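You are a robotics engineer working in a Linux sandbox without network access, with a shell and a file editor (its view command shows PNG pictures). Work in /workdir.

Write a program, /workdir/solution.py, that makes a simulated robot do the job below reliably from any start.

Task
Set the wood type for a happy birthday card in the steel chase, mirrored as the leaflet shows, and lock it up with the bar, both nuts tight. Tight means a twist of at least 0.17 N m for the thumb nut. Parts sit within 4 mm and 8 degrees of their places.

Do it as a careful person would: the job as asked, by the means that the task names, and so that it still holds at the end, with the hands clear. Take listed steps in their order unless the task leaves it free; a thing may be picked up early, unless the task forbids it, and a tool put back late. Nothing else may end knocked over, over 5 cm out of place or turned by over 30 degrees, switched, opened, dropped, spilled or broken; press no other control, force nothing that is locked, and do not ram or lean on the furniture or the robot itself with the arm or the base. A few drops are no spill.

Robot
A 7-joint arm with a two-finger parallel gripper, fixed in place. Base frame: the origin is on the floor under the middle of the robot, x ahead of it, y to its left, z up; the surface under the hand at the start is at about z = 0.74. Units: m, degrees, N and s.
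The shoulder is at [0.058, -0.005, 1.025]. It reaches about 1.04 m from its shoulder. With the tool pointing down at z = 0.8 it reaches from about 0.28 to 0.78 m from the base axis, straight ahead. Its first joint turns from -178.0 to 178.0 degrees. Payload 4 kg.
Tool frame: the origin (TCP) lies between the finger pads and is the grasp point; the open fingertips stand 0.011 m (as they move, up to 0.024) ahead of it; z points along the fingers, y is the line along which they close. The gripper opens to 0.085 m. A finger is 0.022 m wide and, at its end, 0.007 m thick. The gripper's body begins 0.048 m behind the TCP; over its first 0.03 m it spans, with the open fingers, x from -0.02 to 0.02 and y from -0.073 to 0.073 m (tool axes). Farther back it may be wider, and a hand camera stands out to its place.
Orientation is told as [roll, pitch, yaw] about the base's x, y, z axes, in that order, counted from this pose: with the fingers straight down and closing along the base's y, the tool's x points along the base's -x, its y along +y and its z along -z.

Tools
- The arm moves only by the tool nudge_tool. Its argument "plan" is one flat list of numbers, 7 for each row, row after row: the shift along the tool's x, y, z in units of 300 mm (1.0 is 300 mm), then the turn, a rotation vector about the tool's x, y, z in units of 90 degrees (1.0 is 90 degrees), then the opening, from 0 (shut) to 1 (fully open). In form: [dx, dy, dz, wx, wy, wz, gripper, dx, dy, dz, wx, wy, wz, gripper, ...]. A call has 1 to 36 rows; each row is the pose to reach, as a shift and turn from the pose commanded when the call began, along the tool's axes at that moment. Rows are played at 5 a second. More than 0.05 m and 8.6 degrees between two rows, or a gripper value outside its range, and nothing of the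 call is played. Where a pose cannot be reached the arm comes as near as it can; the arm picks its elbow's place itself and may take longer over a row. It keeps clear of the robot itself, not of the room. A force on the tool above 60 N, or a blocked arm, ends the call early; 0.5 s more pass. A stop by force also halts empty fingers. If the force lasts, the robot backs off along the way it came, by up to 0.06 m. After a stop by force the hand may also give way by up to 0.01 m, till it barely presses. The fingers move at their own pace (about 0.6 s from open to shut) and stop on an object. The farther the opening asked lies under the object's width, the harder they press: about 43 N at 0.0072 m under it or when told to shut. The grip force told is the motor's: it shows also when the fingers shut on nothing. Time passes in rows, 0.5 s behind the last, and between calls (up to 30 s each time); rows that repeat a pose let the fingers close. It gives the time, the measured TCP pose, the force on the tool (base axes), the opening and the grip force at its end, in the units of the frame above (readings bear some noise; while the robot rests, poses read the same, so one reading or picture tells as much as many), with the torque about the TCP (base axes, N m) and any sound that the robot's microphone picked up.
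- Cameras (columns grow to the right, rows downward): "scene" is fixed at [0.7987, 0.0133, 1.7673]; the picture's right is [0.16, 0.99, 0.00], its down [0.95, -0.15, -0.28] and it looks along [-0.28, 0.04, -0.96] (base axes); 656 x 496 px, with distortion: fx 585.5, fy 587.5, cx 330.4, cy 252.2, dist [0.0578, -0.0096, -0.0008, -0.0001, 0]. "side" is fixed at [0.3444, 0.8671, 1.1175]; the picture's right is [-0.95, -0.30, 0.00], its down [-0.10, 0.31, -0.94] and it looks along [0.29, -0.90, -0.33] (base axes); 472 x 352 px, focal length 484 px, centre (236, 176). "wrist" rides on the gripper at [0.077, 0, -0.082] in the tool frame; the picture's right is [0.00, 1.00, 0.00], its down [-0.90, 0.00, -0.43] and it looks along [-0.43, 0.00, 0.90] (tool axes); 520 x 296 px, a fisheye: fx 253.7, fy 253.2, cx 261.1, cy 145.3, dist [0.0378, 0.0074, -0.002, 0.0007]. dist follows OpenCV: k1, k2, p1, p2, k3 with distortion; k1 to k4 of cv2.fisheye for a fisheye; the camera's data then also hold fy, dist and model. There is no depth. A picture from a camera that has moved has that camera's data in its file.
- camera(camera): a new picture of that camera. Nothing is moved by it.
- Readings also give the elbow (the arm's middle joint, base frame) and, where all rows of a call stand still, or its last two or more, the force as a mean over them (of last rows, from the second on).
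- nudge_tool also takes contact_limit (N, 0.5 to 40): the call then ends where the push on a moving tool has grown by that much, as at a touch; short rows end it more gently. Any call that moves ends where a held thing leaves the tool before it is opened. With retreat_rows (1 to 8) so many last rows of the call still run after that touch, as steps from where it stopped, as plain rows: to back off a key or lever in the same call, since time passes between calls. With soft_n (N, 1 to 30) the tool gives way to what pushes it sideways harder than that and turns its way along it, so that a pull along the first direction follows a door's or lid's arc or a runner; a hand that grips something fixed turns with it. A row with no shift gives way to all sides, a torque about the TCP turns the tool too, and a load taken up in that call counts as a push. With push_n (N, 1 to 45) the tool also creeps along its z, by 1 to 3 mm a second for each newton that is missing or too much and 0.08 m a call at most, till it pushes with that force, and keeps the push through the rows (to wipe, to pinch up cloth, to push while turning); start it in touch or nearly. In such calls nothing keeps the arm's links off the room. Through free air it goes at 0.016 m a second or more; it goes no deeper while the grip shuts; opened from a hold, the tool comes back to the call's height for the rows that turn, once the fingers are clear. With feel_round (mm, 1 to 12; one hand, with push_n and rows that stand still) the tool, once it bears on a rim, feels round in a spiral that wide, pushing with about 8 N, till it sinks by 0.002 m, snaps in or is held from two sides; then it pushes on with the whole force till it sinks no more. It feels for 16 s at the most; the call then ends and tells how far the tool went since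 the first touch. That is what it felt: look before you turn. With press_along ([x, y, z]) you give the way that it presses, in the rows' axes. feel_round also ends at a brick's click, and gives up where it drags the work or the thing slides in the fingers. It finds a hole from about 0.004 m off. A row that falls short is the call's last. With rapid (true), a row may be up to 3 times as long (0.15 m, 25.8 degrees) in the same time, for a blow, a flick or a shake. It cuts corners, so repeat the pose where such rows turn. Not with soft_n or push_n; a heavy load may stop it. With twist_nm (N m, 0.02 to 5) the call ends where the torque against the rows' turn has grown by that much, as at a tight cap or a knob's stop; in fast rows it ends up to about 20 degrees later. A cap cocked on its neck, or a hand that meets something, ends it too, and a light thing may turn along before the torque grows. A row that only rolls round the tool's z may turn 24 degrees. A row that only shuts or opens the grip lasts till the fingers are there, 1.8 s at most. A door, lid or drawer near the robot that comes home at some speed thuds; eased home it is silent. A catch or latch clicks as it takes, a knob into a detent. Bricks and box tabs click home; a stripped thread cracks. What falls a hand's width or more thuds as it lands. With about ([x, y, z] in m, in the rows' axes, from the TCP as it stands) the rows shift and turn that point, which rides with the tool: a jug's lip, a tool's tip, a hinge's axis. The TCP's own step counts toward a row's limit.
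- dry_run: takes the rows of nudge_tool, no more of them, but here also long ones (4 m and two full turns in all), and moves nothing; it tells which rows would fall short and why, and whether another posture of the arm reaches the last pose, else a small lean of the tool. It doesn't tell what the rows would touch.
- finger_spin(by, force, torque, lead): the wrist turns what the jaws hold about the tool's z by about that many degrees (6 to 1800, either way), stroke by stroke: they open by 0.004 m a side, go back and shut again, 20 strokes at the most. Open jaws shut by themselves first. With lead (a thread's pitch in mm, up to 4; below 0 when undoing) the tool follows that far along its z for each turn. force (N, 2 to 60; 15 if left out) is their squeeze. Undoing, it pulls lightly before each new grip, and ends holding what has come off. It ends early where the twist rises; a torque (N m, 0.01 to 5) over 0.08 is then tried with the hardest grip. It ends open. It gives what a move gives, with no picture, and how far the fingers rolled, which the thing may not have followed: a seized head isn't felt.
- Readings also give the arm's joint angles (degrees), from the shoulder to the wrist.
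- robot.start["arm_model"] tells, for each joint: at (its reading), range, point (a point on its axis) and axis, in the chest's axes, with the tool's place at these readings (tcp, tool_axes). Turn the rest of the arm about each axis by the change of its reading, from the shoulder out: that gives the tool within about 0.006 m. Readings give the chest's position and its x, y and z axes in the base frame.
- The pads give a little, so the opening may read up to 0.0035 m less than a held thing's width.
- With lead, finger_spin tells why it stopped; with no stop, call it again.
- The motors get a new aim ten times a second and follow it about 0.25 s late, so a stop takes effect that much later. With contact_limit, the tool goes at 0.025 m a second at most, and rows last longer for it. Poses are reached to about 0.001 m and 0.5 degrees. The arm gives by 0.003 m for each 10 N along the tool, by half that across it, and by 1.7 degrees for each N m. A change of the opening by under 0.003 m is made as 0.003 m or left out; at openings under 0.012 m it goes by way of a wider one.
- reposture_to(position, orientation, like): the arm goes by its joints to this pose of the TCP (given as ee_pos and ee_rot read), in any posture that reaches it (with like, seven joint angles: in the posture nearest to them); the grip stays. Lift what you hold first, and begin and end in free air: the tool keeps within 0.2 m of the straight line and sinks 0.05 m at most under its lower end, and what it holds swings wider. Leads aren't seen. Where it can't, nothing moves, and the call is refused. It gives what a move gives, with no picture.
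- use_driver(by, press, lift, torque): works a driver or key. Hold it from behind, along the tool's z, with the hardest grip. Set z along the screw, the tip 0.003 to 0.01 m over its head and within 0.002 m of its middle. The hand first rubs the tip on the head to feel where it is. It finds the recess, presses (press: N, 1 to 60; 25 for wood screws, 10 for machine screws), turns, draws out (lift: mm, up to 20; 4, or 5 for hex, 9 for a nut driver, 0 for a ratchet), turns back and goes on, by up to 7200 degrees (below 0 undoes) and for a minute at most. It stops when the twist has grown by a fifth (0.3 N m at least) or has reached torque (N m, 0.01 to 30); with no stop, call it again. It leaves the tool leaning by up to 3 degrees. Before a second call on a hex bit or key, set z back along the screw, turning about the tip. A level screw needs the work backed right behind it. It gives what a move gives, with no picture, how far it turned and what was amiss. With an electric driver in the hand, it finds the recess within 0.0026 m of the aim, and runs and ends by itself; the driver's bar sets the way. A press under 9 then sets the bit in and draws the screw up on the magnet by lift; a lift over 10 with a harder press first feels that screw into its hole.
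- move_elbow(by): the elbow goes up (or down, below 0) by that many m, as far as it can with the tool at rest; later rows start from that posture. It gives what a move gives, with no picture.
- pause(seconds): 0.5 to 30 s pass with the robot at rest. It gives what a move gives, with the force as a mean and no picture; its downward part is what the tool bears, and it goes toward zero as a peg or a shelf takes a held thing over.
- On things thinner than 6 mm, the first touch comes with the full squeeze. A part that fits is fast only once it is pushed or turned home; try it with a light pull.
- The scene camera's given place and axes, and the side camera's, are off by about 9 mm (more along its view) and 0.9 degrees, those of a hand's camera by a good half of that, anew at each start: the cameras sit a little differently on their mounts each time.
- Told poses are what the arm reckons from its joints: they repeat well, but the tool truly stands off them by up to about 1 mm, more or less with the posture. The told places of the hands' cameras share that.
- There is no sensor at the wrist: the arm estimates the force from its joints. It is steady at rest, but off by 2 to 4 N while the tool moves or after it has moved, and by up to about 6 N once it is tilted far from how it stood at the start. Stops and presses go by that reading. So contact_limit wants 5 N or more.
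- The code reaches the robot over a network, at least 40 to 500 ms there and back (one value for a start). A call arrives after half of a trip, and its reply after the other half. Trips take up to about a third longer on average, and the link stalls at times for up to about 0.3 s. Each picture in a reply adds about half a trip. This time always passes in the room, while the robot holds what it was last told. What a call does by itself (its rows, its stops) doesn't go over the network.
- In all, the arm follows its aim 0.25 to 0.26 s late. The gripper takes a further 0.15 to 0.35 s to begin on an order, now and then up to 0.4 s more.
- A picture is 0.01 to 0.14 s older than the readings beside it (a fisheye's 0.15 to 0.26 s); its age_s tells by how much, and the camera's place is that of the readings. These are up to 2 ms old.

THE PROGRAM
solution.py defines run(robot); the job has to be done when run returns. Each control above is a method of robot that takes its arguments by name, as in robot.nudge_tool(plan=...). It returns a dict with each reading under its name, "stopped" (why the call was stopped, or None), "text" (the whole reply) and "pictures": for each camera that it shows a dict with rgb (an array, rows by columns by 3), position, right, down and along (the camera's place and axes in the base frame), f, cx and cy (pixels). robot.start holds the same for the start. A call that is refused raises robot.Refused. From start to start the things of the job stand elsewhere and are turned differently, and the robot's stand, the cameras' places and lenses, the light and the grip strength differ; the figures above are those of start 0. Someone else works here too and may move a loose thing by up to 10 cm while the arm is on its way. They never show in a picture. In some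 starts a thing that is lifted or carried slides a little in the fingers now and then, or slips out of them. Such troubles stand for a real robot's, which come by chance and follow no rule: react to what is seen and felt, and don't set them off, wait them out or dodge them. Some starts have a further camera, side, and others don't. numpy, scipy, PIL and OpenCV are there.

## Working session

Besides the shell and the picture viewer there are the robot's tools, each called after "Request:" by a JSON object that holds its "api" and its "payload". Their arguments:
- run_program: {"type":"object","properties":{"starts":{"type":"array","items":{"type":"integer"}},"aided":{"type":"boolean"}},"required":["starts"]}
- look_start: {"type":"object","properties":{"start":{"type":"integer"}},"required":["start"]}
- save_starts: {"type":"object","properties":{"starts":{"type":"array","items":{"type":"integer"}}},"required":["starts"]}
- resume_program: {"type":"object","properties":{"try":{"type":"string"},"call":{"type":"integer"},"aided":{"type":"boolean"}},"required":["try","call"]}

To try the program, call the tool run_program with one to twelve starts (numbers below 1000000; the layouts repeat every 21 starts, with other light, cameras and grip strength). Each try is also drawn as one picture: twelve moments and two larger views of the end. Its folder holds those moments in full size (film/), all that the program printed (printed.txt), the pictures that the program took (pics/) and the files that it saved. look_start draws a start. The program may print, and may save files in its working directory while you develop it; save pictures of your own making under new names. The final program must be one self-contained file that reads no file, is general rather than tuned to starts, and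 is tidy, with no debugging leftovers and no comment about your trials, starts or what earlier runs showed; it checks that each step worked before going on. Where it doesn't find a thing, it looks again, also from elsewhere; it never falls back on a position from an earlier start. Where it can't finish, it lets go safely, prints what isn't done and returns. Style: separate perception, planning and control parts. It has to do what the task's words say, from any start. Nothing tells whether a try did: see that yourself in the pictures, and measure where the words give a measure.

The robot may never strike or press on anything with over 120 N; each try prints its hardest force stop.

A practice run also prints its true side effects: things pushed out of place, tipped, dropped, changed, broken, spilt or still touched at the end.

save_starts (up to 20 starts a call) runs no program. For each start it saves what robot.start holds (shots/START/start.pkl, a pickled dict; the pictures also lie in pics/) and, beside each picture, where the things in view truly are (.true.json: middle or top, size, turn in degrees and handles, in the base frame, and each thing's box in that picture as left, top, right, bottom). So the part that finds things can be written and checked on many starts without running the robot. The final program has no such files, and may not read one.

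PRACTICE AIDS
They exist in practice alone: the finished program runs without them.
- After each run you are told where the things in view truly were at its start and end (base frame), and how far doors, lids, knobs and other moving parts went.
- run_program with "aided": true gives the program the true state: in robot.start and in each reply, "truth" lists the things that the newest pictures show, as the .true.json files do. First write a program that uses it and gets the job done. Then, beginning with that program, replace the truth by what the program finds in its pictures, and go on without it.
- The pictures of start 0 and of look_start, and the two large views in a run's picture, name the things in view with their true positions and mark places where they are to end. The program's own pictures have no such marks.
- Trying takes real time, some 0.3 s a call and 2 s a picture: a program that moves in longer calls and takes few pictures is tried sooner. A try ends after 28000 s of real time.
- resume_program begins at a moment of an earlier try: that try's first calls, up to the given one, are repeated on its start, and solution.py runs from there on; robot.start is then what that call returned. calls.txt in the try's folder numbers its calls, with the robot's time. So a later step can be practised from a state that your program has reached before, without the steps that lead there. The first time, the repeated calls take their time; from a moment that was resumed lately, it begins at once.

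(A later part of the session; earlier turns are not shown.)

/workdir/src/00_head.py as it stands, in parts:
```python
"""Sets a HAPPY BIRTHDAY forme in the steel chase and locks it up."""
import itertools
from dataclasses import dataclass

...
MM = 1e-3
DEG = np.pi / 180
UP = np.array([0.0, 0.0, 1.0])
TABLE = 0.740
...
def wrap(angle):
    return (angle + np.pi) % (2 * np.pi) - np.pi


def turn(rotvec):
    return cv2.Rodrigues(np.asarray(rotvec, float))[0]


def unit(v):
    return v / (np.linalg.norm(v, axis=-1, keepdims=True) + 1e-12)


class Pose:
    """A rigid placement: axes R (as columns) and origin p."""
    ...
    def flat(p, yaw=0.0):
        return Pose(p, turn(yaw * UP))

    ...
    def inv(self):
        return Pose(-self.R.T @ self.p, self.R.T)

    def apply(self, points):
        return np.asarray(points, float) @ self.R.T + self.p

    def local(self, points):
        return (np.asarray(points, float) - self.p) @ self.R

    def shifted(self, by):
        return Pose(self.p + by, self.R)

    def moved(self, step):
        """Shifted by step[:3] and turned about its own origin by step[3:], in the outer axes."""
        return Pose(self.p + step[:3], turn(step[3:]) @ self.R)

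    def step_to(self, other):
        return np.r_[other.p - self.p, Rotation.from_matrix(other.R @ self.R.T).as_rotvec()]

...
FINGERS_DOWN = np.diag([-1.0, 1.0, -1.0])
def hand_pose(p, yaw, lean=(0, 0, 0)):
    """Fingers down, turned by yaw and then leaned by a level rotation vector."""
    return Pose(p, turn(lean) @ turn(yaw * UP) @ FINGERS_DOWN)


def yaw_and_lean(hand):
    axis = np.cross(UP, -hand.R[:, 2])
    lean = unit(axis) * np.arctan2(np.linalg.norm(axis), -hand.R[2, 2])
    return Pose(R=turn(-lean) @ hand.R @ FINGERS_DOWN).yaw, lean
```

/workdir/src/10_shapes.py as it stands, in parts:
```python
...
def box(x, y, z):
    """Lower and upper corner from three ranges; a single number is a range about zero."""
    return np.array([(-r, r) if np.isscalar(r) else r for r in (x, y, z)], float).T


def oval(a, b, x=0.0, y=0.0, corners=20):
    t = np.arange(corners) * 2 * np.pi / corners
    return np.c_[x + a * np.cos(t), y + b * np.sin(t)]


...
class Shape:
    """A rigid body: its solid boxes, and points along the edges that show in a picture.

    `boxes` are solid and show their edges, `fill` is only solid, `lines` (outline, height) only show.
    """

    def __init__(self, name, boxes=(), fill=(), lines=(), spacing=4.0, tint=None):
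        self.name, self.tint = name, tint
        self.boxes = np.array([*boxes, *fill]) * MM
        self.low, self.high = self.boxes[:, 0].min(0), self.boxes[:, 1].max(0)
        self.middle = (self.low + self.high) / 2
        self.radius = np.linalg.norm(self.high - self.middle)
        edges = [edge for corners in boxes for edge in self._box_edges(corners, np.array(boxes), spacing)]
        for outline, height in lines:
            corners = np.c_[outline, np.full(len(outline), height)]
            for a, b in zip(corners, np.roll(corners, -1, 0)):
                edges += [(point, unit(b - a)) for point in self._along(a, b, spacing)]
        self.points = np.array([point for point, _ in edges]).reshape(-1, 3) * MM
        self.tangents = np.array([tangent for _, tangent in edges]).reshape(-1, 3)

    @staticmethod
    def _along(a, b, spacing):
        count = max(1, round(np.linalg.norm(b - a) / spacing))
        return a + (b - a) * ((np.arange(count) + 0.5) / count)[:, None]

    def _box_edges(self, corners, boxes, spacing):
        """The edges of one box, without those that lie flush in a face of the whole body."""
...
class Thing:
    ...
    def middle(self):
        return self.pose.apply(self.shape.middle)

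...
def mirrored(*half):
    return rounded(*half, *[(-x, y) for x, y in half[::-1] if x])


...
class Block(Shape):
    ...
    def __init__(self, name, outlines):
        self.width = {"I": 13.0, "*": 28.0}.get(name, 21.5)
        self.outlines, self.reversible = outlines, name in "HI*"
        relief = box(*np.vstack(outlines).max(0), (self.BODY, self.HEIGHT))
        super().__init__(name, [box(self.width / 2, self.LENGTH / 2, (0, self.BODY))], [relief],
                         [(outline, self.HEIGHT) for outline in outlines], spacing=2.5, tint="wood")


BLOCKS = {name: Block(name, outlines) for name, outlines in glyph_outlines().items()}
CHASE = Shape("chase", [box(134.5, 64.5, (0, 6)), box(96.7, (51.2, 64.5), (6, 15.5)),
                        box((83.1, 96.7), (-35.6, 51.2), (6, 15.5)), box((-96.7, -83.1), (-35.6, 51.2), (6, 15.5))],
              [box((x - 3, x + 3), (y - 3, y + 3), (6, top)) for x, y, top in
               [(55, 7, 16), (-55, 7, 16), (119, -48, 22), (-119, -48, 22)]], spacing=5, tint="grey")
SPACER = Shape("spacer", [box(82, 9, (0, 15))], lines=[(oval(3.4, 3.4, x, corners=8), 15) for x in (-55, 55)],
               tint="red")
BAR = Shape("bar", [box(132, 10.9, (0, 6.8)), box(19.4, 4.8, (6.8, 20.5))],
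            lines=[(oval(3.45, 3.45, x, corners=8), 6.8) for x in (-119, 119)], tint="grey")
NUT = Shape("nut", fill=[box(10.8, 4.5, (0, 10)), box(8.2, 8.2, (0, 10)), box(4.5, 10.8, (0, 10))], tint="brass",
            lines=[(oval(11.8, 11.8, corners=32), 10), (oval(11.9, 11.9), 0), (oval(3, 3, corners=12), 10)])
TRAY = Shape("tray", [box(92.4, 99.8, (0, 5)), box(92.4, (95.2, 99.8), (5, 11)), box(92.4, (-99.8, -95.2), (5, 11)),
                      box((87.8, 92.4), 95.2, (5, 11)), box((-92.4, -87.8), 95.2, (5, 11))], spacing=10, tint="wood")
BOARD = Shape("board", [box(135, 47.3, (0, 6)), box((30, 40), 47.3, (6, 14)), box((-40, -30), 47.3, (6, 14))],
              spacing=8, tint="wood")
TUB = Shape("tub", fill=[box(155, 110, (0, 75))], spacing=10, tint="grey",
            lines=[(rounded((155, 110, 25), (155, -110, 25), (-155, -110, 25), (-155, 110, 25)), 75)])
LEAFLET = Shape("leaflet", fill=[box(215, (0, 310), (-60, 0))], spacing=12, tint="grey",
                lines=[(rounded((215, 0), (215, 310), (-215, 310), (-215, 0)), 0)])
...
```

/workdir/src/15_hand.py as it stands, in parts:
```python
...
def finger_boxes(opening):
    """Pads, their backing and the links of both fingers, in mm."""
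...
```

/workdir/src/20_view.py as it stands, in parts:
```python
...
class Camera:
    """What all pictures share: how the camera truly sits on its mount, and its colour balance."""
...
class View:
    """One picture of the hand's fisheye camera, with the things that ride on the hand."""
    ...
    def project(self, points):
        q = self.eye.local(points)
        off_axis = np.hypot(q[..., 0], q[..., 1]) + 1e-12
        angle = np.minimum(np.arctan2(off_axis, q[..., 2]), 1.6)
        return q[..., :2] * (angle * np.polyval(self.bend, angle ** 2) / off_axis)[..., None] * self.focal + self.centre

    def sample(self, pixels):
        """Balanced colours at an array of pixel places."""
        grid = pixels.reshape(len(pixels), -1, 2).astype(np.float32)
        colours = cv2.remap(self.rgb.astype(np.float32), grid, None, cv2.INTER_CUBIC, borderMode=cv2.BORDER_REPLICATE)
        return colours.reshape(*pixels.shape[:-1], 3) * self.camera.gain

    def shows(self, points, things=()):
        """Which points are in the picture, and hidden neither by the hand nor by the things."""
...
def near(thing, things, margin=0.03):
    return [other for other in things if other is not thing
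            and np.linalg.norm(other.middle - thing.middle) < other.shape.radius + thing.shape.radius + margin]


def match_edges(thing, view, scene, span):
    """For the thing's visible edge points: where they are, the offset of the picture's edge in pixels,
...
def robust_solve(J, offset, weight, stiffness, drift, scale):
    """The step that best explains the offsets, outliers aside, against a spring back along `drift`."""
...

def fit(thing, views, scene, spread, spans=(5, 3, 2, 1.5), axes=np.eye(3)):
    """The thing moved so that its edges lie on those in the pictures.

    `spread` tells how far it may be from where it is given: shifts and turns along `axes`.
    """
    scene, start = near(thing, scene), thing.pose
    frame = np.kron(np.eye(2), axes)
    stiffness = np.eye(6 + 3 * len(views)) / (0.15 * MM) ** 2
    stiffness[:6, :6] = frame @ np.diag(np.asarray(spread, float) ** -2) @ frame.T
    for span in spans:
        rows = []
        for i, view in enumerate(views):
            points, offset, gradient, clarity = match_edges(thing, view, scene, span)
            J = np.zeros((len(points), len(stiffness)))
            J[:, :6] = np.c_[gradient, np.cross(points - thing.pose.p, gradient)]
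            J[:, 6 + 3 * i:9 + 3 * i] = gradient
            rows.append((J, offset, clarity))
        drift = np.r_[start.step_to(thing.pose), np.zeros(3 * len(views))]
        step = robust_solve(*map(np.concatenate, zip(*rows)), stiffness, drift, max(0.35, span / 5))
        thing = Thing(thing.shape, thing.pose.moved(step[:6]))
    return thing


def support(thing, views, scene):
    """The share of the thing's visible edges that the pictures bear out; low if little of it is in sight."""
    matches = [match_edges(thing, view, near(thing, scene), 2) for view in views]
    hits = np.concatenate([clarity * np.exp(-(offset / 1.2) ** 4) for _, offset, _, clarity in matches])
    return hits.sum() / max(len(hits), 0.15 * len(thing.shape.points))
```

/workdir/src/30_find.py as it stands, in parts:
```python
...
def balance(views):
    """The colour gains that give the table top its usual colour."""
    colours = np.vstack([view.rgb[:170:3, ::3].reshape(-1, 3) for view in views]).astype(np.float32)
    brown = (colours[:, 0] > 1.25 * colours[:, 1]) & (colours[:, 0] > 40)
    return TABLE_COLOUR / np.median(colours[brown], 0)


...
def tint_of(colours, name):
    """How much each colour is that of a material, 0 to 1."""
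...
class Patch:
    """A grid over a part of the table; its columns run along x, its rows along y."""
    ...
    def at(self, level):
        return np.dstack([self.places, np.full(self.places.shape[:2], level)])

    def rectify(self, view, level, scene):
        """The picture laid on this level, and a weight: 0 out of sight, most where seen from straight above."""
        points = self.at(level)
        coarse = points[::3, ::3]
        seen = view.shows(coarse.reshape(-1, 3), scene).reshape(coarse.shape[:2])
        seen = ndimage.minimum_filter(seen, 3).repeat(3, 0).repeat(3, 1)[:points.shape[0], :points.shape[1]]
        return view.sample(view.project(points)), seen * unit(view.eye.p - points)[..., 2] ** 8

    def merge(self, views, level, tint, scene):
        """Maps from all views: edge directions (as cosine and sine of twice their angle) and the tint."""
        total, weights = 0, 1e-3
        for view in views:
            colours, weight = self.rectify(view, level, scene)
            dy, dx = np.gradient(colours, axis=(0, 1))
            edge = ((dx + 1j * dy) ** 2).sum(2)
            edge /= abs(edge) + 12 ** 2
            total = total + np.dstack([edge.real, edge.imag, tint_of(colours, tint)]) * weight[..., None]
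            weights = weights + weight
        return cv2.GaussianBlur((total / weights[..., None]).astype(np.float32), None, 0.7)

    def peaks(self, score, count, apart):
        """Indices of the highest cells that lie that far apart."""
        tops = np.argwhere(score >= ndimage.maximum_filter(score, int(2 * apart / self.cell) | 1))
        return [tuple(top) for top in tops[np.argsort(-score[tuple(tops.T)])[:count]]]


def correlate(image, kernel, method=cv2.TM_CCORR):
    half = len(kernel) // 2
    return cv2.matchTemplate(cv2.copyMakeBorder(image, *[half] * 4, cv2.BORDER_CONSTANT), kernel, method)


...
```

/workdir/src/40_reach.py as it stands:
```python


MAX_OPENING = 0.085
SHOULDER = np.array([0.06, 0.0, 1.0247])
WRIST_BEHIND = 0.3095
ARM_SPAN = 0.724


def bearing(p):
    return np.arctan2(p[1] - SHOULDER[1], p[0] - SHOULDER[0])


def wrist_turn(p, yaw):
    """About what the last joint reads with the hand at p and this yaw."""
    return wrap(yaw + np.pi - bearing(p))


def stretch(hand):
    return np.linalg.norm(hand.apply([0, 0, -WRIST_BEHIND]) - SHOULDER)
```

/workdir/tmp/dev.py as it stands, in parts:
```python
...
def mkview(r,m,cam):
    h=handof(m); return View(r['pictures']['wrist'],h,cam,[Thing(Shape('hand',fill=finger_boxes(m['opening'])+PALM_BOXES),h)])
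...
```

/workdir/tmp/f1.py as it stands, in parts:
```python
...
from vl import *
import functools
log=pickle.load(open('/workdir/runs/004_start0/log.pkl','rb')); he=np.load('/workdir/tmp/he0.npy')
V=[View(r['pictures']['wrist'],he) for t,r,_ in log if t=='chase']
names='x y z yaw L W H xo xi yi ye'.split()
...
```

View /workdir/tmp/a.png

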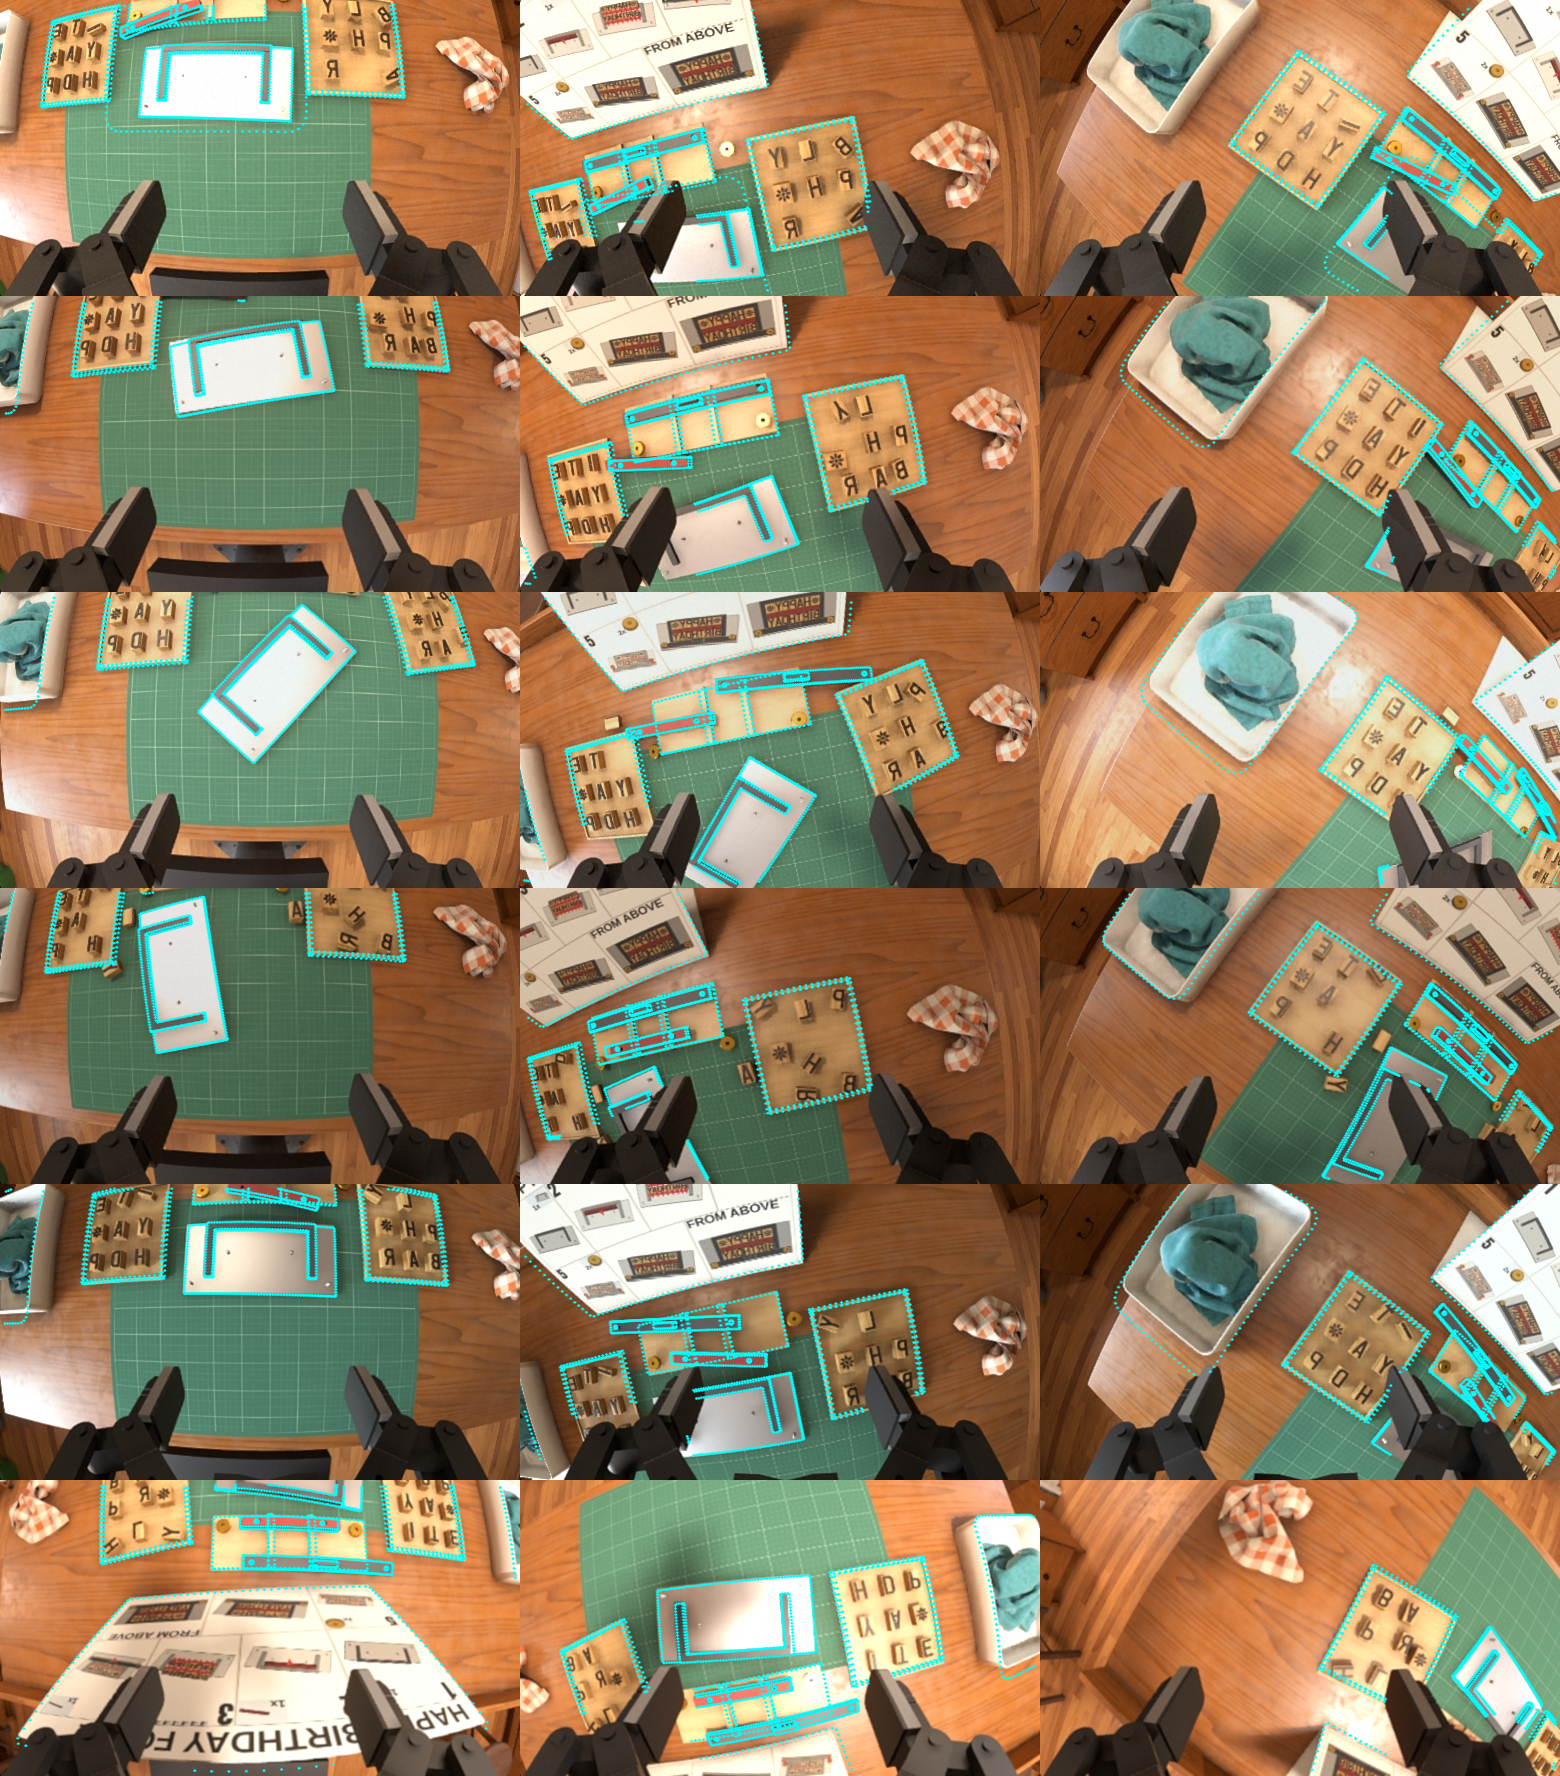

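```bash
cd /workdir; python - <<'E'
import re
s=open('src/10_shapes.py').read()
a=s.index('TUB = Shape'); b=s.index('LEAFLET = Shape')
s=s[:a]+s[b:]
open('src/10_shapes.py','w').write(s)

s=open('src/00_head.py').read()
s=s.replace('import itertools\n','import functools\nimport itertools\n')
open('src/00_head.py','w').write(s)

s=open('src/20_view.py').read()
a=s.index('def fit(thing'); b=s.index('def support(')
s=s[:a]+'''def fit(thing, views, scene, spread, spans=(5, 3, 2, 1.5), axes=np.eye(3), camera=None):
    """The thing moved so that its edges lie on those in the pictures.

    `spread` tells how far it may be from where it is given: shifts (mm) and turns (degrees) along `axes`.
    Each picture may be off by a little. With `camera`, its seat on the mount is fitted too.
    """
    scene, start = near(thing, scene), thing.pose
    frame, units = np.kron(np.eye(2), axes), np.repeat([MM, DEG], 3)
    stiffness = np.eye(12 + 3 * len(views)) / (0.15 * MM) ** 2
    stiffness[:6, :6] = frame @ np.diag((units * spread) ** -2) @ frame.T
    stiffness[6:12, 6:12] = np.diag((units * np.repeat([5, 1], 3)) ** -2)
    for span in spans:
        rows = []
        for i, view in enumerate(views):
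            points, offset, gradient, clarity = match_edges(thing, view, scene, span)
            J = np.zeros((len(points), len(stiffness)))
            J[:, :6] = np.c_[gradient, np.cross(points - thing.pose.p, gradient)]
            J[:, 12 + 3 * i:15 + 3 * i] = gradient
            if camera:
                J[:, 6:12] = -np.c_[gradient @ view.told.R, np.cross(points - view.eye.p, gradient) @ view.told.R]
            rows.append((J, offset, clarity))
        drift = np.r_[start.step_to(thing.pose), np.zeros(len(stiffness) - 6)]
        step = robust_solve(*map(np.concatenate, zip(*rows)), stiffness, drift, max(0.35, span / 5))
        thing = Thing(thing.shape, thing.pose.moved(step[:6]))
        if camera:
            camera.mount = camera.mount.moved(step[6:12])
    return thing


'''+s[b:]
open('src/20_view.py','w').write(s)

s=open('src/30_find.py').read()
a=s.index('def correlate(')
s=s[:a]+'''def correlate(image, kernel):
    half = len(kernel) // 2
    return cv2.matchTemplate(cv2.copyMakeBorder(image, *[half] * 4, cv2.BORDER_CONSTANT), kernel, cv2.TM_CCORR)


@functools.lru_cache(2000)
def stencil(shape, side, yaw, cell):
    """What a shape that rests on that side looks like on the maps of Patch.outlines."""
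    thing = Thing(shape, Pose.flat((0, 0, 0), yaw) @ shape.rests[side])
    points, tangents = thing.pose.apply(shape.points), shape.tangents @ thing.pose.R.T
    level = (abs(points[:, 2] - shape.levels[side]) < 9 * MM) & (abs(tangents[:, 2]) < 0.5)
    points, tangents = points[level], tangents[level]
    grid = Patch((0, 0), np.linalg.norm(points[:, :2], axis=1).max() + 6 * cell, cell).at(3 * MM)
    kernel = np.zeros(grid.shape, np.float32)
    columns, rows = np.round(points[:, :2] / cell).astype(int).T + len(kernel) // 2
    direction = -(tangents[:, 0] + 1j * tangents[:, 1]) ** 2
    np.add.at(kernel, (rows, columns), np.c_[direction.real, direction.imag, 0 * rows] / len(points))
    inside = (thing.distance(grid.reshape(-1, 3)) < 0).reshape(grid.shape[:2])
    around = ndimage.binary_dilation(inside, iterations=5) & ~ndimage.binary_dilation(inside)
    kernel[..., 2] = 0.5 * (inside / inside.sum() - around / around.sum())
    return kernel


def scan_outline(shape, side, floor, views, patch, scene, count):
    """Likely places, as (score, thing), of a shape that rests on that side and that floor."""
    maps = patch.outlines(views, floor + shape.levels[side], shape.tint, scene)
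    yaws = np.arange(0, 2 * np.pi / shape.symmetry, 2 * patch.cell / shape.radius)
    score, yaw = best_of((correlate(maps, stencil(shape, side, yaw, patch.cell)), yaw) for yaw in yaws)
    return [(score[top], Thing(shape, Pose.flat([*patch.places[top], floor], yaw[top]) @ shape.rests[side]))
            for top in patch.peaks(score, count, shape.radius / 3)]


def best_of(scored):
    """Cell by cell, the highest of several maps, and the label that came with it."""
    best, labels = -np.inf, 0
    for score, label in scored:
        best, labels = np.maximum(best, score), np.where(score > best, label, labels)
    return best, labels


def bareness(colours):
    """High on bare wood and low on the inked faces, also where they shine."""
    return 1.3 * colours[..., 0] - colours[..., 2]


@functools.lru_cache(2000)
def glyph_pattern(block, yaw, cell):
    """The block's top as a window, and in it bare wood against ink, with mean 0 and length 1."""
    half, fine = int(0.024 / cell), 5
    size = (2 * half + 1) * fine

    def drawn(outlines):
        corners = [(outline @ turn(-yaw * UP)[:2, :2] * MM / cell * fine + (size - 1) / 2) * 16 for outline in outlines]
        image = cv2.fillPoly(np.zeros((size, size), np.float32), [c.round().astype(np.int32) for c in corners], 1, shift=4)
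        return cv2.resize(image, (2 * half + 1,) * 2, interpolation=cv2.INTER_AREA)

    x, y = block.width / 2 + 1.5, block.LENGTH / 2 + 1.5
    window = (drawn([mirrored((x, y), (x, -y))]) > 0.5).astype(np.float32)
    ink = cv2.GaussianBlur(drawn(block.outlines), None, 0.6 * MM / cell)
    pattern = window * (ink[window > 0].mean() - ink)
    return window, pattern / np.linalg.norm(pattern)


def scan_glyphs(level, views, patch, scene):
    """For each place where an inked face may lie at that level, the likeliest few blocks."""
    maps = patch.merge(views, level, scene, lambda colours: bareness(colours)[..., None] - 150)[..., 0]

    @functools.lru_cache(40)
    def contrast(width, step):
        window, _ = glyph_pattern(next(b for b in BLOCKS.values() if b.width == width), step * 10 * DEG, patch.cell)
        variance = correlate(maps ** 2, window) - correlate(maps, window) ** 2 / window.sum()
        return np.sqrt(np.maximum(variance, 0) + 12 ** 2 * window.sum())

    found = [(block, *best_of((correlate(maps, glyph_pattern(block, step * 10 * DEG, patch.cell)[1])
                               / contrast(block.width, step % 18), step * 10 * DEG)
                              for step in range(18 if block.reversible else 36))) for block in BLOCKS.values()]
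    score = np.max([scores for _, scores, _ in found], 0)
    places = []
    for row, column in patch.peaks(score, 60, 0.008):
        if score[row, column] < 0.5:
            break
        around = np.s_[max(row - 5, 0):row + 6, max(column - 5, 0):column + 6]
        guesses = []
        for block, scores, yaws in sorted(found, key=lambda entry: -entry[1][around].max())[:4]:
            top = np.unravel_index(scores[around].argmax(), scores[around].shape)
            guesses.append(Thing(block, Pose.flat([*patch.places[around][top], level - block.high[2]], yaws[around][top])))
        places.append(guesses)
    return places


def likeness(thing, views, scene):
    """How well the pictures show the block's inked face where it should be; None if they do not see it."""
    window, pattern = glyph_pattern(thing.shape, 0.0, MM)
    face = thing.pose.apply(Patch((0, 0), (len(window) // 2 - 0.5) * MM, MM).at(thing.shape.high[2])[window > 0])
    scores, weights = [], []
    for view in views:
        facing = unit(view.eye.p - thing.middle) @ thing.pose.R[:, 2]
        seen = view.shows(face, near(thing, scene))
        if facing > 0.3 and seen.mean() > 0.75:
            bare = bareness(view.sample(view.project(face[seen])))
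            expected = pattern[window > 0][seen]
            scores.append(np.mean((expected - expected.mean()) * bare) / expected.std() / np.hypot(bare.std(), 8))
            weights.append((facing / np.linalg.norm(view.eye.p - thing.middle)) ** 3)
    return np.average(scores, weights=weights) if scores else None
'''
a=s.index('    def merge(self'); b=s.index('    def peaks(')
s=s[:a]+'''    def merge(self, views, level, scene, features):
        """The weighted mean, over all views, of maps made from their colours."""
        total, weights = 0, 1e-3
        for view in views:
            colours, weight = self.rectify(view, level, scene)
            total, weights = total + features(colours) * weight[..., None], weights + weight
        return (total / weights[..., None]).astype(np.float32)

    def outlines(self, views, level, tint, scene):
        """Maps of the edges' directions (cosine and sine of twice their angle) and of a tint."""
        def features(colours):
            dy, dx = np.gradient(colours, axis=(0, 1))
            edge = ((dx + 1j * dy) ** 2).sum(2)
            edge /= abs(edge) + 12 ** 2
            return np.dstack([edge.real, edge.imag, tint_of(colours, tint)])

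        return cv2.GaussianBlur(self.merge(views, level, scene, features), None, 0.7)

'''+s[b:]
open('src/30_find.py','w').write(s)

s=open('src/10_shapes.py').read()
s=s.replace('''    `boxes` are solid and show their edges, `fill` is only solid, `lines` (outline, height) only show.
    """

    def __init__(self, name, boxes=(), fill=(), lines=(), spacing=4.0, tint=None):
        self.name, self.tint = name, tint
''','''    `boxes` are solid and show their edges, `fill` is only solid, `lines` (outline, height) only show.
    `symmetry` counts the turns about z that leave its outline alike. It rests upright or turned by one
    of `tips` (rotation vectors in degrees), and is sought by its outline at `level`, or else at its top.
    """

    def __init__(self, name, boxes=(), fill=(), lines=(), spacing=4.0, tint=None, symmetry=2, tips=(), level=None):
        self.name, self.tint, self.symmetry = name, tint, symmetry
''')
s=s.replace('''        self.tangents = np.array([tangent for _, tangent in edges]).reshape(-1, 3)
''','''        self.tangents = np.array([tangent for _, tangent in edges]).reshape(-1, 3)
        self.corners = np.array(list(itertools.product(*zip(self.low, self.high))))
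        self.rests, self.levels = [], []
        for R in [turn(np.multiply(tip, DEG)) for tip in [(0, 0, 0), *tips]]:
            turned = self.corners @ R.T
            self.rests.append(Pose(-np.r_[(R @ self.middle)[:2], turned[:, 2].min()], R))
            self.levels.append(level * MM if level else np.ptp(turned[:, 2]))
''')
s=s.replace('''spacing=2.5, tint="wood")''','''spacing=2.5, tint="wood",
                         tips=[(0, 90, 0), (0, -90, 0), (90, 0, 0), (-90, 0, 0), (0, 180, 0)])''')
s=s.replace('''spacing=5, tint="grey")''','''spacing=5, tint="grey", symmetry=1, level=10)''')
s=s.replace('''               tint="red")''','''               tint="red", tips=[(90, 0, 0)])''')
s=s.replace('''for x in (-119, 119)], tint="grey")''','''for x in (-119, 119)], tint="grey", level=7)''')
s=s.replace('''(oval(3, 3, corners=12), 10)])''','''(oval(3, 3, corners=12), 10)], symmetry=32)''')
s=s.replace('''spacing=8, tint="wood")''','''spacing=8, tint="wood", level=8)''')
s=s[:s.index('LEAFLET = Shape')]+'''LEAFLET = Shape("leaflet", fill=[box(215, (0, 310), (-60, 0))], spacing=12, tint="grey", symmetry=1, level=8,
                lines=[(mirrored((215, 0), (215, 310)), 0)])
LEAFLET.rests = [Pose([0, 0, 8 * MM], turn([60 * DEG, 0, 0]))]
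'''
open('src/10_shapes.py','w').write(s)
E
rm src/40_reach.py
cat > src/35_bench.py <<'E'


# =============================================================================
# Perception: what stands where
# =============================================================================

RESTING = (4, 4, 0.5, 0.2, 0.2, 10)
LEANING = (4, 4, 5, 6, 6, 10)
FIXTURES = (LEAFLET, CHASE, TRAY, BOARD)


class Bench:
    """The things on the table, as they were last seen."""

    def __init__(self):
        self.table = TABLE
        self.things = []

    def all(self, *shapes):
        return [thing for thing in self.things if thing.shape in shapes]

    @property
    def chase(self):
        return self.all(CHASE)[0]

    def floor(self, places):
        """The height of the table, or of the trays, board and chase on it, at these places."""
        heights = np.full(len(places), self.table)
        for thing in self.all(CHASE, TRAY, BOARD):
            q = thing.pose.local(places)[:, None, :2]
            over = np.all((q > thing.shape.boxes[:, 0, :2]) & (q < thing.shape.boxes[:, 1, :2]), 2)
            tops = np.where(over, thing.pose.p[2] + thing.shape.boxes[:, 1, 2], 0)
            heights = np.maximum(heights, tops.max(1))
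        return heights

    def lowered(self, thing):
        """The thing let down onto what is under it; a long one may slope."""
        if thing.shape in FIXTURES:
            return thing
        pose = thing.pose.shifted(-thing.pose.apply(thing.shape.corners)[:, 2].min() * UP)
        if thing.shape.radius < 0.05:
            return Thing(thing.shape, pose.shifted(self.floor(thing.middle[None])[0] * UP))
        x = np.linspace(0.002, thing.shape.high[0], 40)
        ahead, behind = (self.floor(pose.apply(np.outer(sign * x, [1, 0, 0]))) for sign in (1, -1))
        slope = (ahead[:, None] - behind) / (x[:, None] + x)
        height = behind + slope * x
        best = np.unravel_index(height.argmax(), height.shape)
        return Thing(thing.shape, pose.moved(np.r_[height[best] * UP, slope[best] * np.cross(pose.R[:, 0], UP)]))

    def is_free(self, thing):
        """Whether no known thing takes up its room."""
        inner = thing.pose.apply(thing.shape.middle + 0.55 * (thing.shape.points[::3] - thing.shape.middle))
        return all(np.mean(other.distance(inner) < 0) < 0.15 for other in near(thing, self.things, 0))

    def evidence(self, thing, views):
        """How well the pictures bear the thing out: about 0.5 and more where it is there."""
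        edges = support(thing, views, self.things)
        face = likeness(thing, views, self.things) if isinstance(thing.shape, Block) else None
        return edges if face is None else (edges + 2 * face) / 3

    def settle(self, guess, views, spans=(5, 3, 2, 1.5)):
        """The best fit near a guess, with its evidence: as it rests, unless the pictures say otherwise."""
        thing = fit(guess, views, self.things, RESTING, spans)
        score = self.evidence(thing, views)
        if len(views) > 1 and guess.shape not in FIXTURES:
            leaning = fit(thing, views, self.things, LEANING, spans)
            if self.evidence(leaning, views) > score + 0.03:
                return self.evidence(leaning, views), leaning
        return score, thing

    def discover(self, shape, views, patch, count=1, side=0, floors=(0,), least=0.35):
        """Adds up to `count` things of a shape that the pictures show and that are not known yet."""
        guesses = [guess for floor in floors for guess in
                   scan_outline(shape, side, self.table + floor * MM, views, patch, self.all(LEAFLET), count + 4)]
        found = []
        for score, guess in guesses:
            guess = self.lowered(guess)
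            if score > 0.35 and self.is_free(guess):
                evidence, thing = self.settle(guess, views_of(guess, views))
                found += [(score + evidence, thing)] if evidence > least else []
        return self._adopt(found, count)

    def discover_type(self, views, patch, height=26):
        """Adds the blocks whose inked faces show about that many mm over the table."""
        found = []
        for guesses in scan_glyphs(self.table + height * MM, views, patch, self.all(LEAFLET)):
            if self.is_free(guesses[0]):
                close = views_of(guesses[0], views)
                fits = [fit(self.lowered(guess), close, self.things, RESTING, (3, 2)) for guess in guesses]
                evidence, thing = self.settle(max(fits, key=lambda t: self.evidence(t, close)), close, (3, 2, 1.5))
                found += [(evidence, thing)] if evidence > 0.55 else []
        return self._adopt(found, len(found))

    def _adopt(self, found, count):
        added = []
        for _, thing in sorted(found, key=lambda entry: -entry[0]):
            if len(added) < count and self.is_free(thing):
                added.append(thing)
                self.things.append(thing)
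        return added


def views_of(thing, views):
    """The views that have a good part of the thing in sight, or else the best one."""
    points = thing.pose.apply(thing.shape.points[::4])
    shares = np.array([view.shows(points).mean() for view in views])
    return [view for view, share in zip(views, shares) if share >= 0.5 * shares.max()]
E
cat > src/40_plan.py <<'E'


# =============================================================================
# Planning: reach, clearance and routes
# =============================================================================

SHOULDER = np.array([0.06, 0.0, 1.0247])
WRIST_BEHIND = 0.3095
ARM_SPAN = 0.72
CARRY_HEIGHT = 0.048


def bearing(p):
    return np.arctan2(p[1] - SHOULDER[1], p[0] - SHOULDER[0])


def outward(p):
    return np.array([np.cos(bearing(p)), np.sin(bearing(p)), 0])


def wrist_turn(p, yaw):
    """About what the last joint reads with the hand at p and this yaw."""
    return wrap(yaw + np.pi - bearing(p))


def reachable(hand):
    wrist = hand.apply([0, 0, -WRIST_BEHIND]) - SHOULDER
    return (0.33 < np.linalg.norm(wrist) < ARM_SPAN and hand.R[:, 2] @ outward(hand.p) > -0.45
            and abs(wrist_turn(hand.p, yaw_and_lean(hand)[0])) < 155 * DEG)


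@functools.lru_cache(100)
def hand_skin(opening):
    """Points on the hand, for an opening in whole mm, and the room that each of them wants."""
    points, margins = [], []
    wants = [(3, 1.0), (4, 1.5), (7, 3), (9, 4)] * 2 + [(12, 6)] * 2 + [(12, 8), (22, 10)]
    for (low, high), (spacing, margin) in zip(finger_boxes(opening * MM) + PALM_BOXES + WRIST_BOXES, wants):
        axes = [np.linspace(a, b, int((b - a) / spacing) + 2) for a, b in zip(low, high)]
        grid = np.stack(np.meshgrid(*axes), -1).reshape(-1, 3)
        skin = grid[np.any((grid == low) | (grid == high), 1)]
        points.append(skin)
        margins.append(np.full(len(skin), margin))
    return np.vstack(points) * MM, np.concatenate(margins) * MM


def room(points, margins, things, table):
    """By how much the points keep more than their margins from the table and the things (0.02 at most)."""
    least = min(0.02, (points[:, 2] - margins).min() - table)
    for thing in things:
        close = np.linalg.norm(points - thing.middle, axis=1) < thing.shape.radius + 0.03
        if close.any():
            spare = 0.012 if thing.shape is LEAFLET else 0
            least = min(least, (thing.distance(points[close]) - margins[close]).min() - spare)
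    return least


def clearance(hand, opening, things, table):
    points, margins = hand_skin(round(opening / MM))
    return room(hand.apply(points), margins, things, table)


def interpolate(start, joint, goals, pace):
    """Poses along straight legs, such that the wrist never turns through the end of its range."""
    p, (yaw, lean) = start.p, yaw_and_lean(start)
    yaw = joint + wrap(wrist_turn(p, yaw) - joint) + bearing(p) - np.pi
    path = []
    for goal in goals:
        to_yaw, to_lean = yaw_and_lean(goal)
        nearest = yaw + wrap(to_yaw - yaw)
        if abs(nearest - yaw) < 30 * DEG and abs(nearest + np.pi - bearing(goal.p)) < 200 * DEG:
            to_yaw = nearest
        else:
            to_yaw = wrist_turn(goal.p, to_yaw) + bearing(goal.p) - np.pi
        swing = abs(to_yaw - yaw) + np.linalg.norm(to_lean - lean)
        count = int(max(np.linalg.norm(goal.p - p) / pace, swing / (8 * DEG))) + 1
        for t in np.arange(1, count + 1) / count:
            path.append(hand_pose(p + t * (goal.p - p), yaw + t * (to_yaw - yaw), lean + t * (to_lean - lean)))
        p, yaw, lean = goal.p, to_yaw, to_lean
    return path


def raised(hand, opening, load, height):
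    """The hand lifted, if need be, so that neither it nor its load hangs below that height."""
    points = hand_skin(round(opening / MM))[0]
    if load:
        points = np.vstack([points, load.pose.apply(load.shape.corners)])
    return hand.shifted(max(0, height - hand.apply(points)[:, 2].min()) * UP)


def route(start, joint, goal, opening, load, bench):
    """Poses that lead up, across and down to the goal, clear of everything; None if there are none."""
    def is_clear(hand):
        return (clearance(hand, opening, bench.things, bench.table) > 0.004 and
                (not load or room((hand @ load.pose).apply(load.shape.points), 0.006, bench.things, bench.table) > 0))

    for extra in (0, 0.02, 0.06, 0.15, 0.27):
        first, last = (raised(pose, opening, load, bench.table + CARRY_HEIGHT + extra) for pose in (start, goal))
        hub = np.r_[bench.chase.pose.p[:2], max(first.p[2], last.p[2])] if bench.all(CHASE) else first.p
        for via in ([], [Pose(hub, first.R), Pose(hub, last.R)]):
            if all(map(is_clear, interpolate(first, joint, [*via, last], 0.04)[:-1])):
                legs = [first, *via, last, goal]
                return [pose for pose, before in zip(legs, [start, *legs]) if abs(before.step_to(pose)).max() > 1e-4]
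    return None


# =============================================================================
# Planning: where to look from
# =============================================================================

def facing(target, distance, yaw, lean):
    """The hand pose that has the target at that distance, in the part of the picture above the fingers."""
    hand = hand_pose((0, 0, 0), yaw, lean)
    eye = hand @ CAMERA_IN_HAND
    return hand.shifted(target - distance * eye.R @ unit(np.array([0, -0.15, 1])) - eye.p)


def can_look(hand, bench):
    return reachable(hand) and clearance(hand, MAX_OPENING, bench.things, bench.table) > 0.015


def overview_poses():
    """High places that see the whole table between them, with the camera looking straight down."""
    poses = []
    for radius, angle in [(0.38, 0), (0.38, -45), (0.64, -36), (0.64, -12), (0.64, 12), (0.64, 36), (0.38, 45)]:
        out = turn(angle * DEG * UP)[:, 0]
        hand = hand_pose((0, 0, 0), angle * DEG + np.pi, np.cross(out, UP) * 25 * DEG)
        poses.append(hand.shifted(np.r_[SHOULDER[:2], 1.19] + radius * out - hand.apply(CAMERA_IN_HAND.p)))
    return poses


def poses_around(target, bench):
    """Places all round a target, turned and leaned in many ways, from which the camera's seat shows."""
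    poses = []
    for swing, roll, pitch in [(135, 0, 0), (90, 0, 25), (45, 0, -12), (0, 25, 10), (0, -25, 10), (-45, 0, -12),
                               (-90, 0, 25), (-135, 0, 0)]:
        yaw = bearing(target) + np.pi + swing * DEG
        lean = turn(yaw * UP) @ [roll * DEG, pitch * DEG, 0]
        options = (facing(target, distance, yaw, lean + more * DEG * np.cross(outward(target), UP))
                   for more in (0, 10, 20) for distance in (0.21, 0.26, 0.32))
        poses += itertools.islice((hand for hand in options if can_look(hand, bench)), 1)
    return poses


def poses_over(target, offsets, distance, bench, yaw=None):
    """Like poses that look at the target, shifted by the offsets (away from the robot, and to its left)."""
    neutral = bearing(target) + np.pi
    yaws = ([] if yaw is None else [yaw]) + [neutral + swing * DEG for swing in (0, 45, -45, 90, -90, 140, -140)]
    for farther, lean, yaw in itertools.product((0, 0.05, 0.12), (8, 0, 20, 32, 45), yaws):
        hand = facing(target, distance + farther, yaw, lean * DEG * np.cross(outward(target), UP))
        poses = [hand.shifted(turn(yaw * UP) @ [-ahead, -left, 0]) for ahead, left in offsets]
        if all(can_look(pose, bench) for pose in poses):
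            return poses
    return []
E
cat > src/50_arm.py <<'E'


# =============================================================================
# Control: the arm
# =============================================================================

class Trouble(Exception):
    """A step did not work out; the job goes on from a fresh look."""


class Arm:
    """Moves the hand to poses in the base frame and takes pictures."""

    def __init__(self, robot):
        self.robot, self.camera = robot, Camera()
        self.asked = MAX_OPENING
        self.load = None
        self._read(robot.start)
        self.aim = self.pose

    def _read(self, reply):
        self.reply = reply
        self.pose = Pose(reply["ee_pos"], Rotation.from_euler("xyz", reply["ee_rot"], True).as_matrix() @ FINGERS_DOWN)
        self.opening, self.force = reply["opening"], np.array(reply["wrist_force"])
        self.joint = reply["joint angles"][6] * DEG

    def _play(self, path, **guards):
        """One call of rows. They count from the pose last commanded, which is kept track of as `aim`."""
        rows = []
        for pose in path:
            step = self.aim.inv() @ pose
            rows += [*(step.p / 0.3), *(Rotation.from_matrix(step.R).as_rotvec() / (90 * DEG)), self.asked / MAX_OPENING]
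        self._read(self.robot.nudge_tool(plan=[float(value) for value in rows], **guards))
        stopped = self.reply["stopped"] or ("out of reach" if "out of reach" in self.reply["text"] else None)
        miss = path[-1].step_to(self.pose)
        if stopped or "push_n" in guards or np.linalg.norm(miss[:3]) > 5 * MM:
            self.aim = self.pose
        else:
            self.aim = path[-1] if guards else path[-1].moved(0.25 * miss)
        return stopped

    def move(self, *goals, pace=0.04, rest=0, **guards):
        """Goes through the poses, `pace` m a row. Returns why it was stopped, or None."""
        path = interpolate(self.aim, self.joint, goals, pace)
        path += path[-1:] * rest
        while path:
            count = 1
            while count < min(len(path), 36) and np.linalg.norm(self.aim.step_to(path[count])[3:]) < 170 * DEG:
                count += 1
            stopped, path = self._play(path[:count], **guards), path[count:]
            if stopped:
                return stopped
        return None

    def grip(self, opening):
        self.asked = float(np.clip(opening, 0, MAX_OPENING))
        self._play([self.aim] * 3)

    def look(self):
        riders = [Thing(Shape("hand", fill=finger_boxes(self.opening) + PALM_BOXES), self.pose)]
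        picture = self.robot.camera(camera="wrist")["pictures"]["wrist"]
        return View(picture, self.pose, self.camera, riders)
E
cat > src/60_job.py <<'E'


# =============================================================================
# Control: the job
# =============================================================================

class Job:
    def __init__(self, robot):
        self.arm, self.bench = Arm(robot), Bench()

    def travel(self, goal, rest=0):
        arm = self.arm
        legs = route(arm.pose, arm.joint, goal, arm.opening, arm.load, self.bench)
        if legs is None:
            raise Trouble("no clear way")
        stopped = arm.move(*legs or [goal], rest=rest)
        if stopped:
            raise Trouble(stopped)

    def look_from(self, poses):
        views = []
        for pose in poses:
            self.travel(pose, rest=2)
            views.append(self.arm.look())
        return views

    def get_bearings(self):
        arm, bench = self.arm, self.bench
        arm.move(Pose([*arm.pose.p[:2], max(arm.pose.p[2], 1.09)], arm.pose.R))
        far = self.look_from(overview_poses())
        arm.camera.gain = balance(far)
        whole = Patch((0.6, 0), (0.42, 0.75), 4 * MM)
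        for shape, count, floor in [(LEAFLET, 1, 0), (CHASE, 1, 0), (TRAY, 2, 0), (BAR, 1, 12), (SPACER, 1, 10), (BOARD, 1, 0)]:
            bench.discover(shape, far, whole, count, floors=[floor], least=0.2)
        chase = bench.chase
        close = self.look_from(poses_around(chase.pose.p, bench))
        chase.pose = fit(chase, far + close, [], (9, 9, 3, 0.3, 0.3, 5), (12, 8, 5, 3, 2, 1.5), camera=arm.camera).pose
        for thing in bench.all(TRAY, BOARD):
            offsets = [(0, -0.12), (0, 0), (0, 0.12)] if thing.shape is BOARD else [(-0.06, -0.06), (0.05, -0.06), (0.05, 0.06), (-0.06, 0.06)]
            close += self.look_from(poses_over(thing.pose.p, offsets, 0.25, bench))


def run(robot):
    Job(robot).get_bearings()
E
cat > tmp/harness.py <<'E'


import pickle, traceback, time
class Recorder:
    def __init__(s, robot): s.r=robot; s.start=robot.start; s.Refused=robot.Refused; s.log=[('start',{},s.pack(robot.start))]
    def pack(s, r):
        r=dict(r); r['pictures']={k:dict(v,rgb=cv2.imencode('.png',v['rgb'])[1]) for k,v in r.get('pictures',{}).items() if k=='wrist'}; return r
    def __getattr__(s, name):
        def call(**kw):
            try: r=getattr(s.r,name)(**kw)
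            except s.Refused as e: s.log.append((name,kw,{'refused':str(e)})); raise
            s.log.append((name,kw,s.pack(r))); return r
        return call
_run=run
def run(robot):
    global REC
    REC=rec=Recorder(robot)
    try: _run(rec)
    except Exception: print(traceback.format_exc()[-1500:])
    finally: pickle.dump(rec.log,open('log.pkl','wb'))
E
cat > build.sh <<'E'
#!/bin/sh
cd /workdir; cat src/*.py > solution.py
[ "$1" = final ] || cat tmp/trace.py tmp/harness.py >> solution.py
python -m py_compile solution.py
E
chmod +x build.sh; touch tmp/trace.py; ./build.sh; df -h /workdir | tail -1
cat > tmp/t.py <<'E'
exec(open('/workdir/tmp/dev.py').read())
for s in [22,29,30,32,33,39]:
    L=pickle.load(open(f'runs/009_start{s}/log.pkl','rb'))
    cam=Camera(); V=[mkview(l[1],l[2],cam) for l in L]; cam.gain=balance(V); b=Bench(); t0=time.time()
    whole = Patch((0.6, 0), (0.42, 0.75), 4 * MM)
    for shape, count, floor in [(LEAFLET, 1, 0), (CHASE, 1, 0), (TRAY, 2, 0), (BAR, 1, 12), (SPACER, 1, 10), (BOARD, 1, 0)]:
        b.discover(shape, V, whole, count, floors=[floor], least=0.2)
    print(s,round(time.time()-t0),[(t.shape.name,(t.pose.p*1e3).astype(int).tolist(),int(t.pose.yaw/DEG)) for t in b.things],len(poses_around(b.chase.pose.p,b)),[int(l[2]['joint angles'][2]) for l in L],[int(l[2]['joint angles'][6]) for l in L])
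E
python tmp/t.py
```

```text
/dev/vda        252G  1.8G   80G   3% /
22 9 [('leaflet', [786, 84, 747], -90), ('chase', [528, 83, 741], -92), ('tray', [604, -168, 740], 90), ('tray', [602, 382, 742], 90), ('bar', [726, 125, 740], 90), ('spacer', [651, 189, 741], 100)] 8 [1, 20, 25, 16, 9, 0, -1] [0, -11, 10, 7, 4, 0, 1]
29 8 [('leaflet', [836, 37, 747], -90), ('chase', [544, 21, 742], -81), ('tray', [653, -279, 742], 91), ('tray', [652, 283, 742], 89), ('bar', [777, 6, 749], 89), ('spacer', [692, 109, 750], 81), ('board', [527, 617, 739], 89)] 8 [-13, 15, 19, 10, 2, -6, -6] [8, -9, 8, 5, 0, -1, 4]
30 7 [('leaflet', [833, -69, 748], -88), ('chase', [517, -29, 740], -42), ('tray', [649, 225, 741], 89), ('tray', [655, -347, 740], 101), ('bar', [776, -170, 739], 82), ('spacer', [742, 54, 739], 87), ('board', [742, -49, 740], 89)] 8 [-12, 18, 24, 15, 9, 0, -3] [8, -12, 10, 7, 4, 0, 2]
32 7 [('leaflet', [825, 178, 747], -84), ('chase', [525, 145, 739], 10), ('tray', [651, -175, 740], 90), ('tray', [648, 372, 739], 90), ('bar', [775, 104, 738], 90), ('spacer', [718, 104, 733], 90)] 8 [31, 40, 119, 116, 112, 110, 43] [-23, -36, -26, -27, -30, -30, -43]
33 7 [('leaflet', [788, 22, 747], -90), ('chase', [542, 4, 735], -90), ('tray', [605, -276, 738], 91), ('tray', [605, 273, 735], 90), ('bar', [733, 61, 744], 79), ('spacer', [653, -16, 739], 77), ('board', [524, 3, 739], 90)] 8 [-1, 15, 27, 18, 11, 2, 0] [2, -9, 12, 8, 5, 0, 0]
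39 7 [('leaflet', [473, 23, 748], 92), ('chase', [709, -56, 743], 82), ('tray', [647, 228, 741], 97), ('tray', [653, -325, 741], 89), ('bar', [518, -102, 749], 88), ('spacer', [580, -45, 743], 89)] 8 [-9, 19, 26, 18, 10, 1, 0] [7, -13, 12, 7, 5, 0, 1]
```

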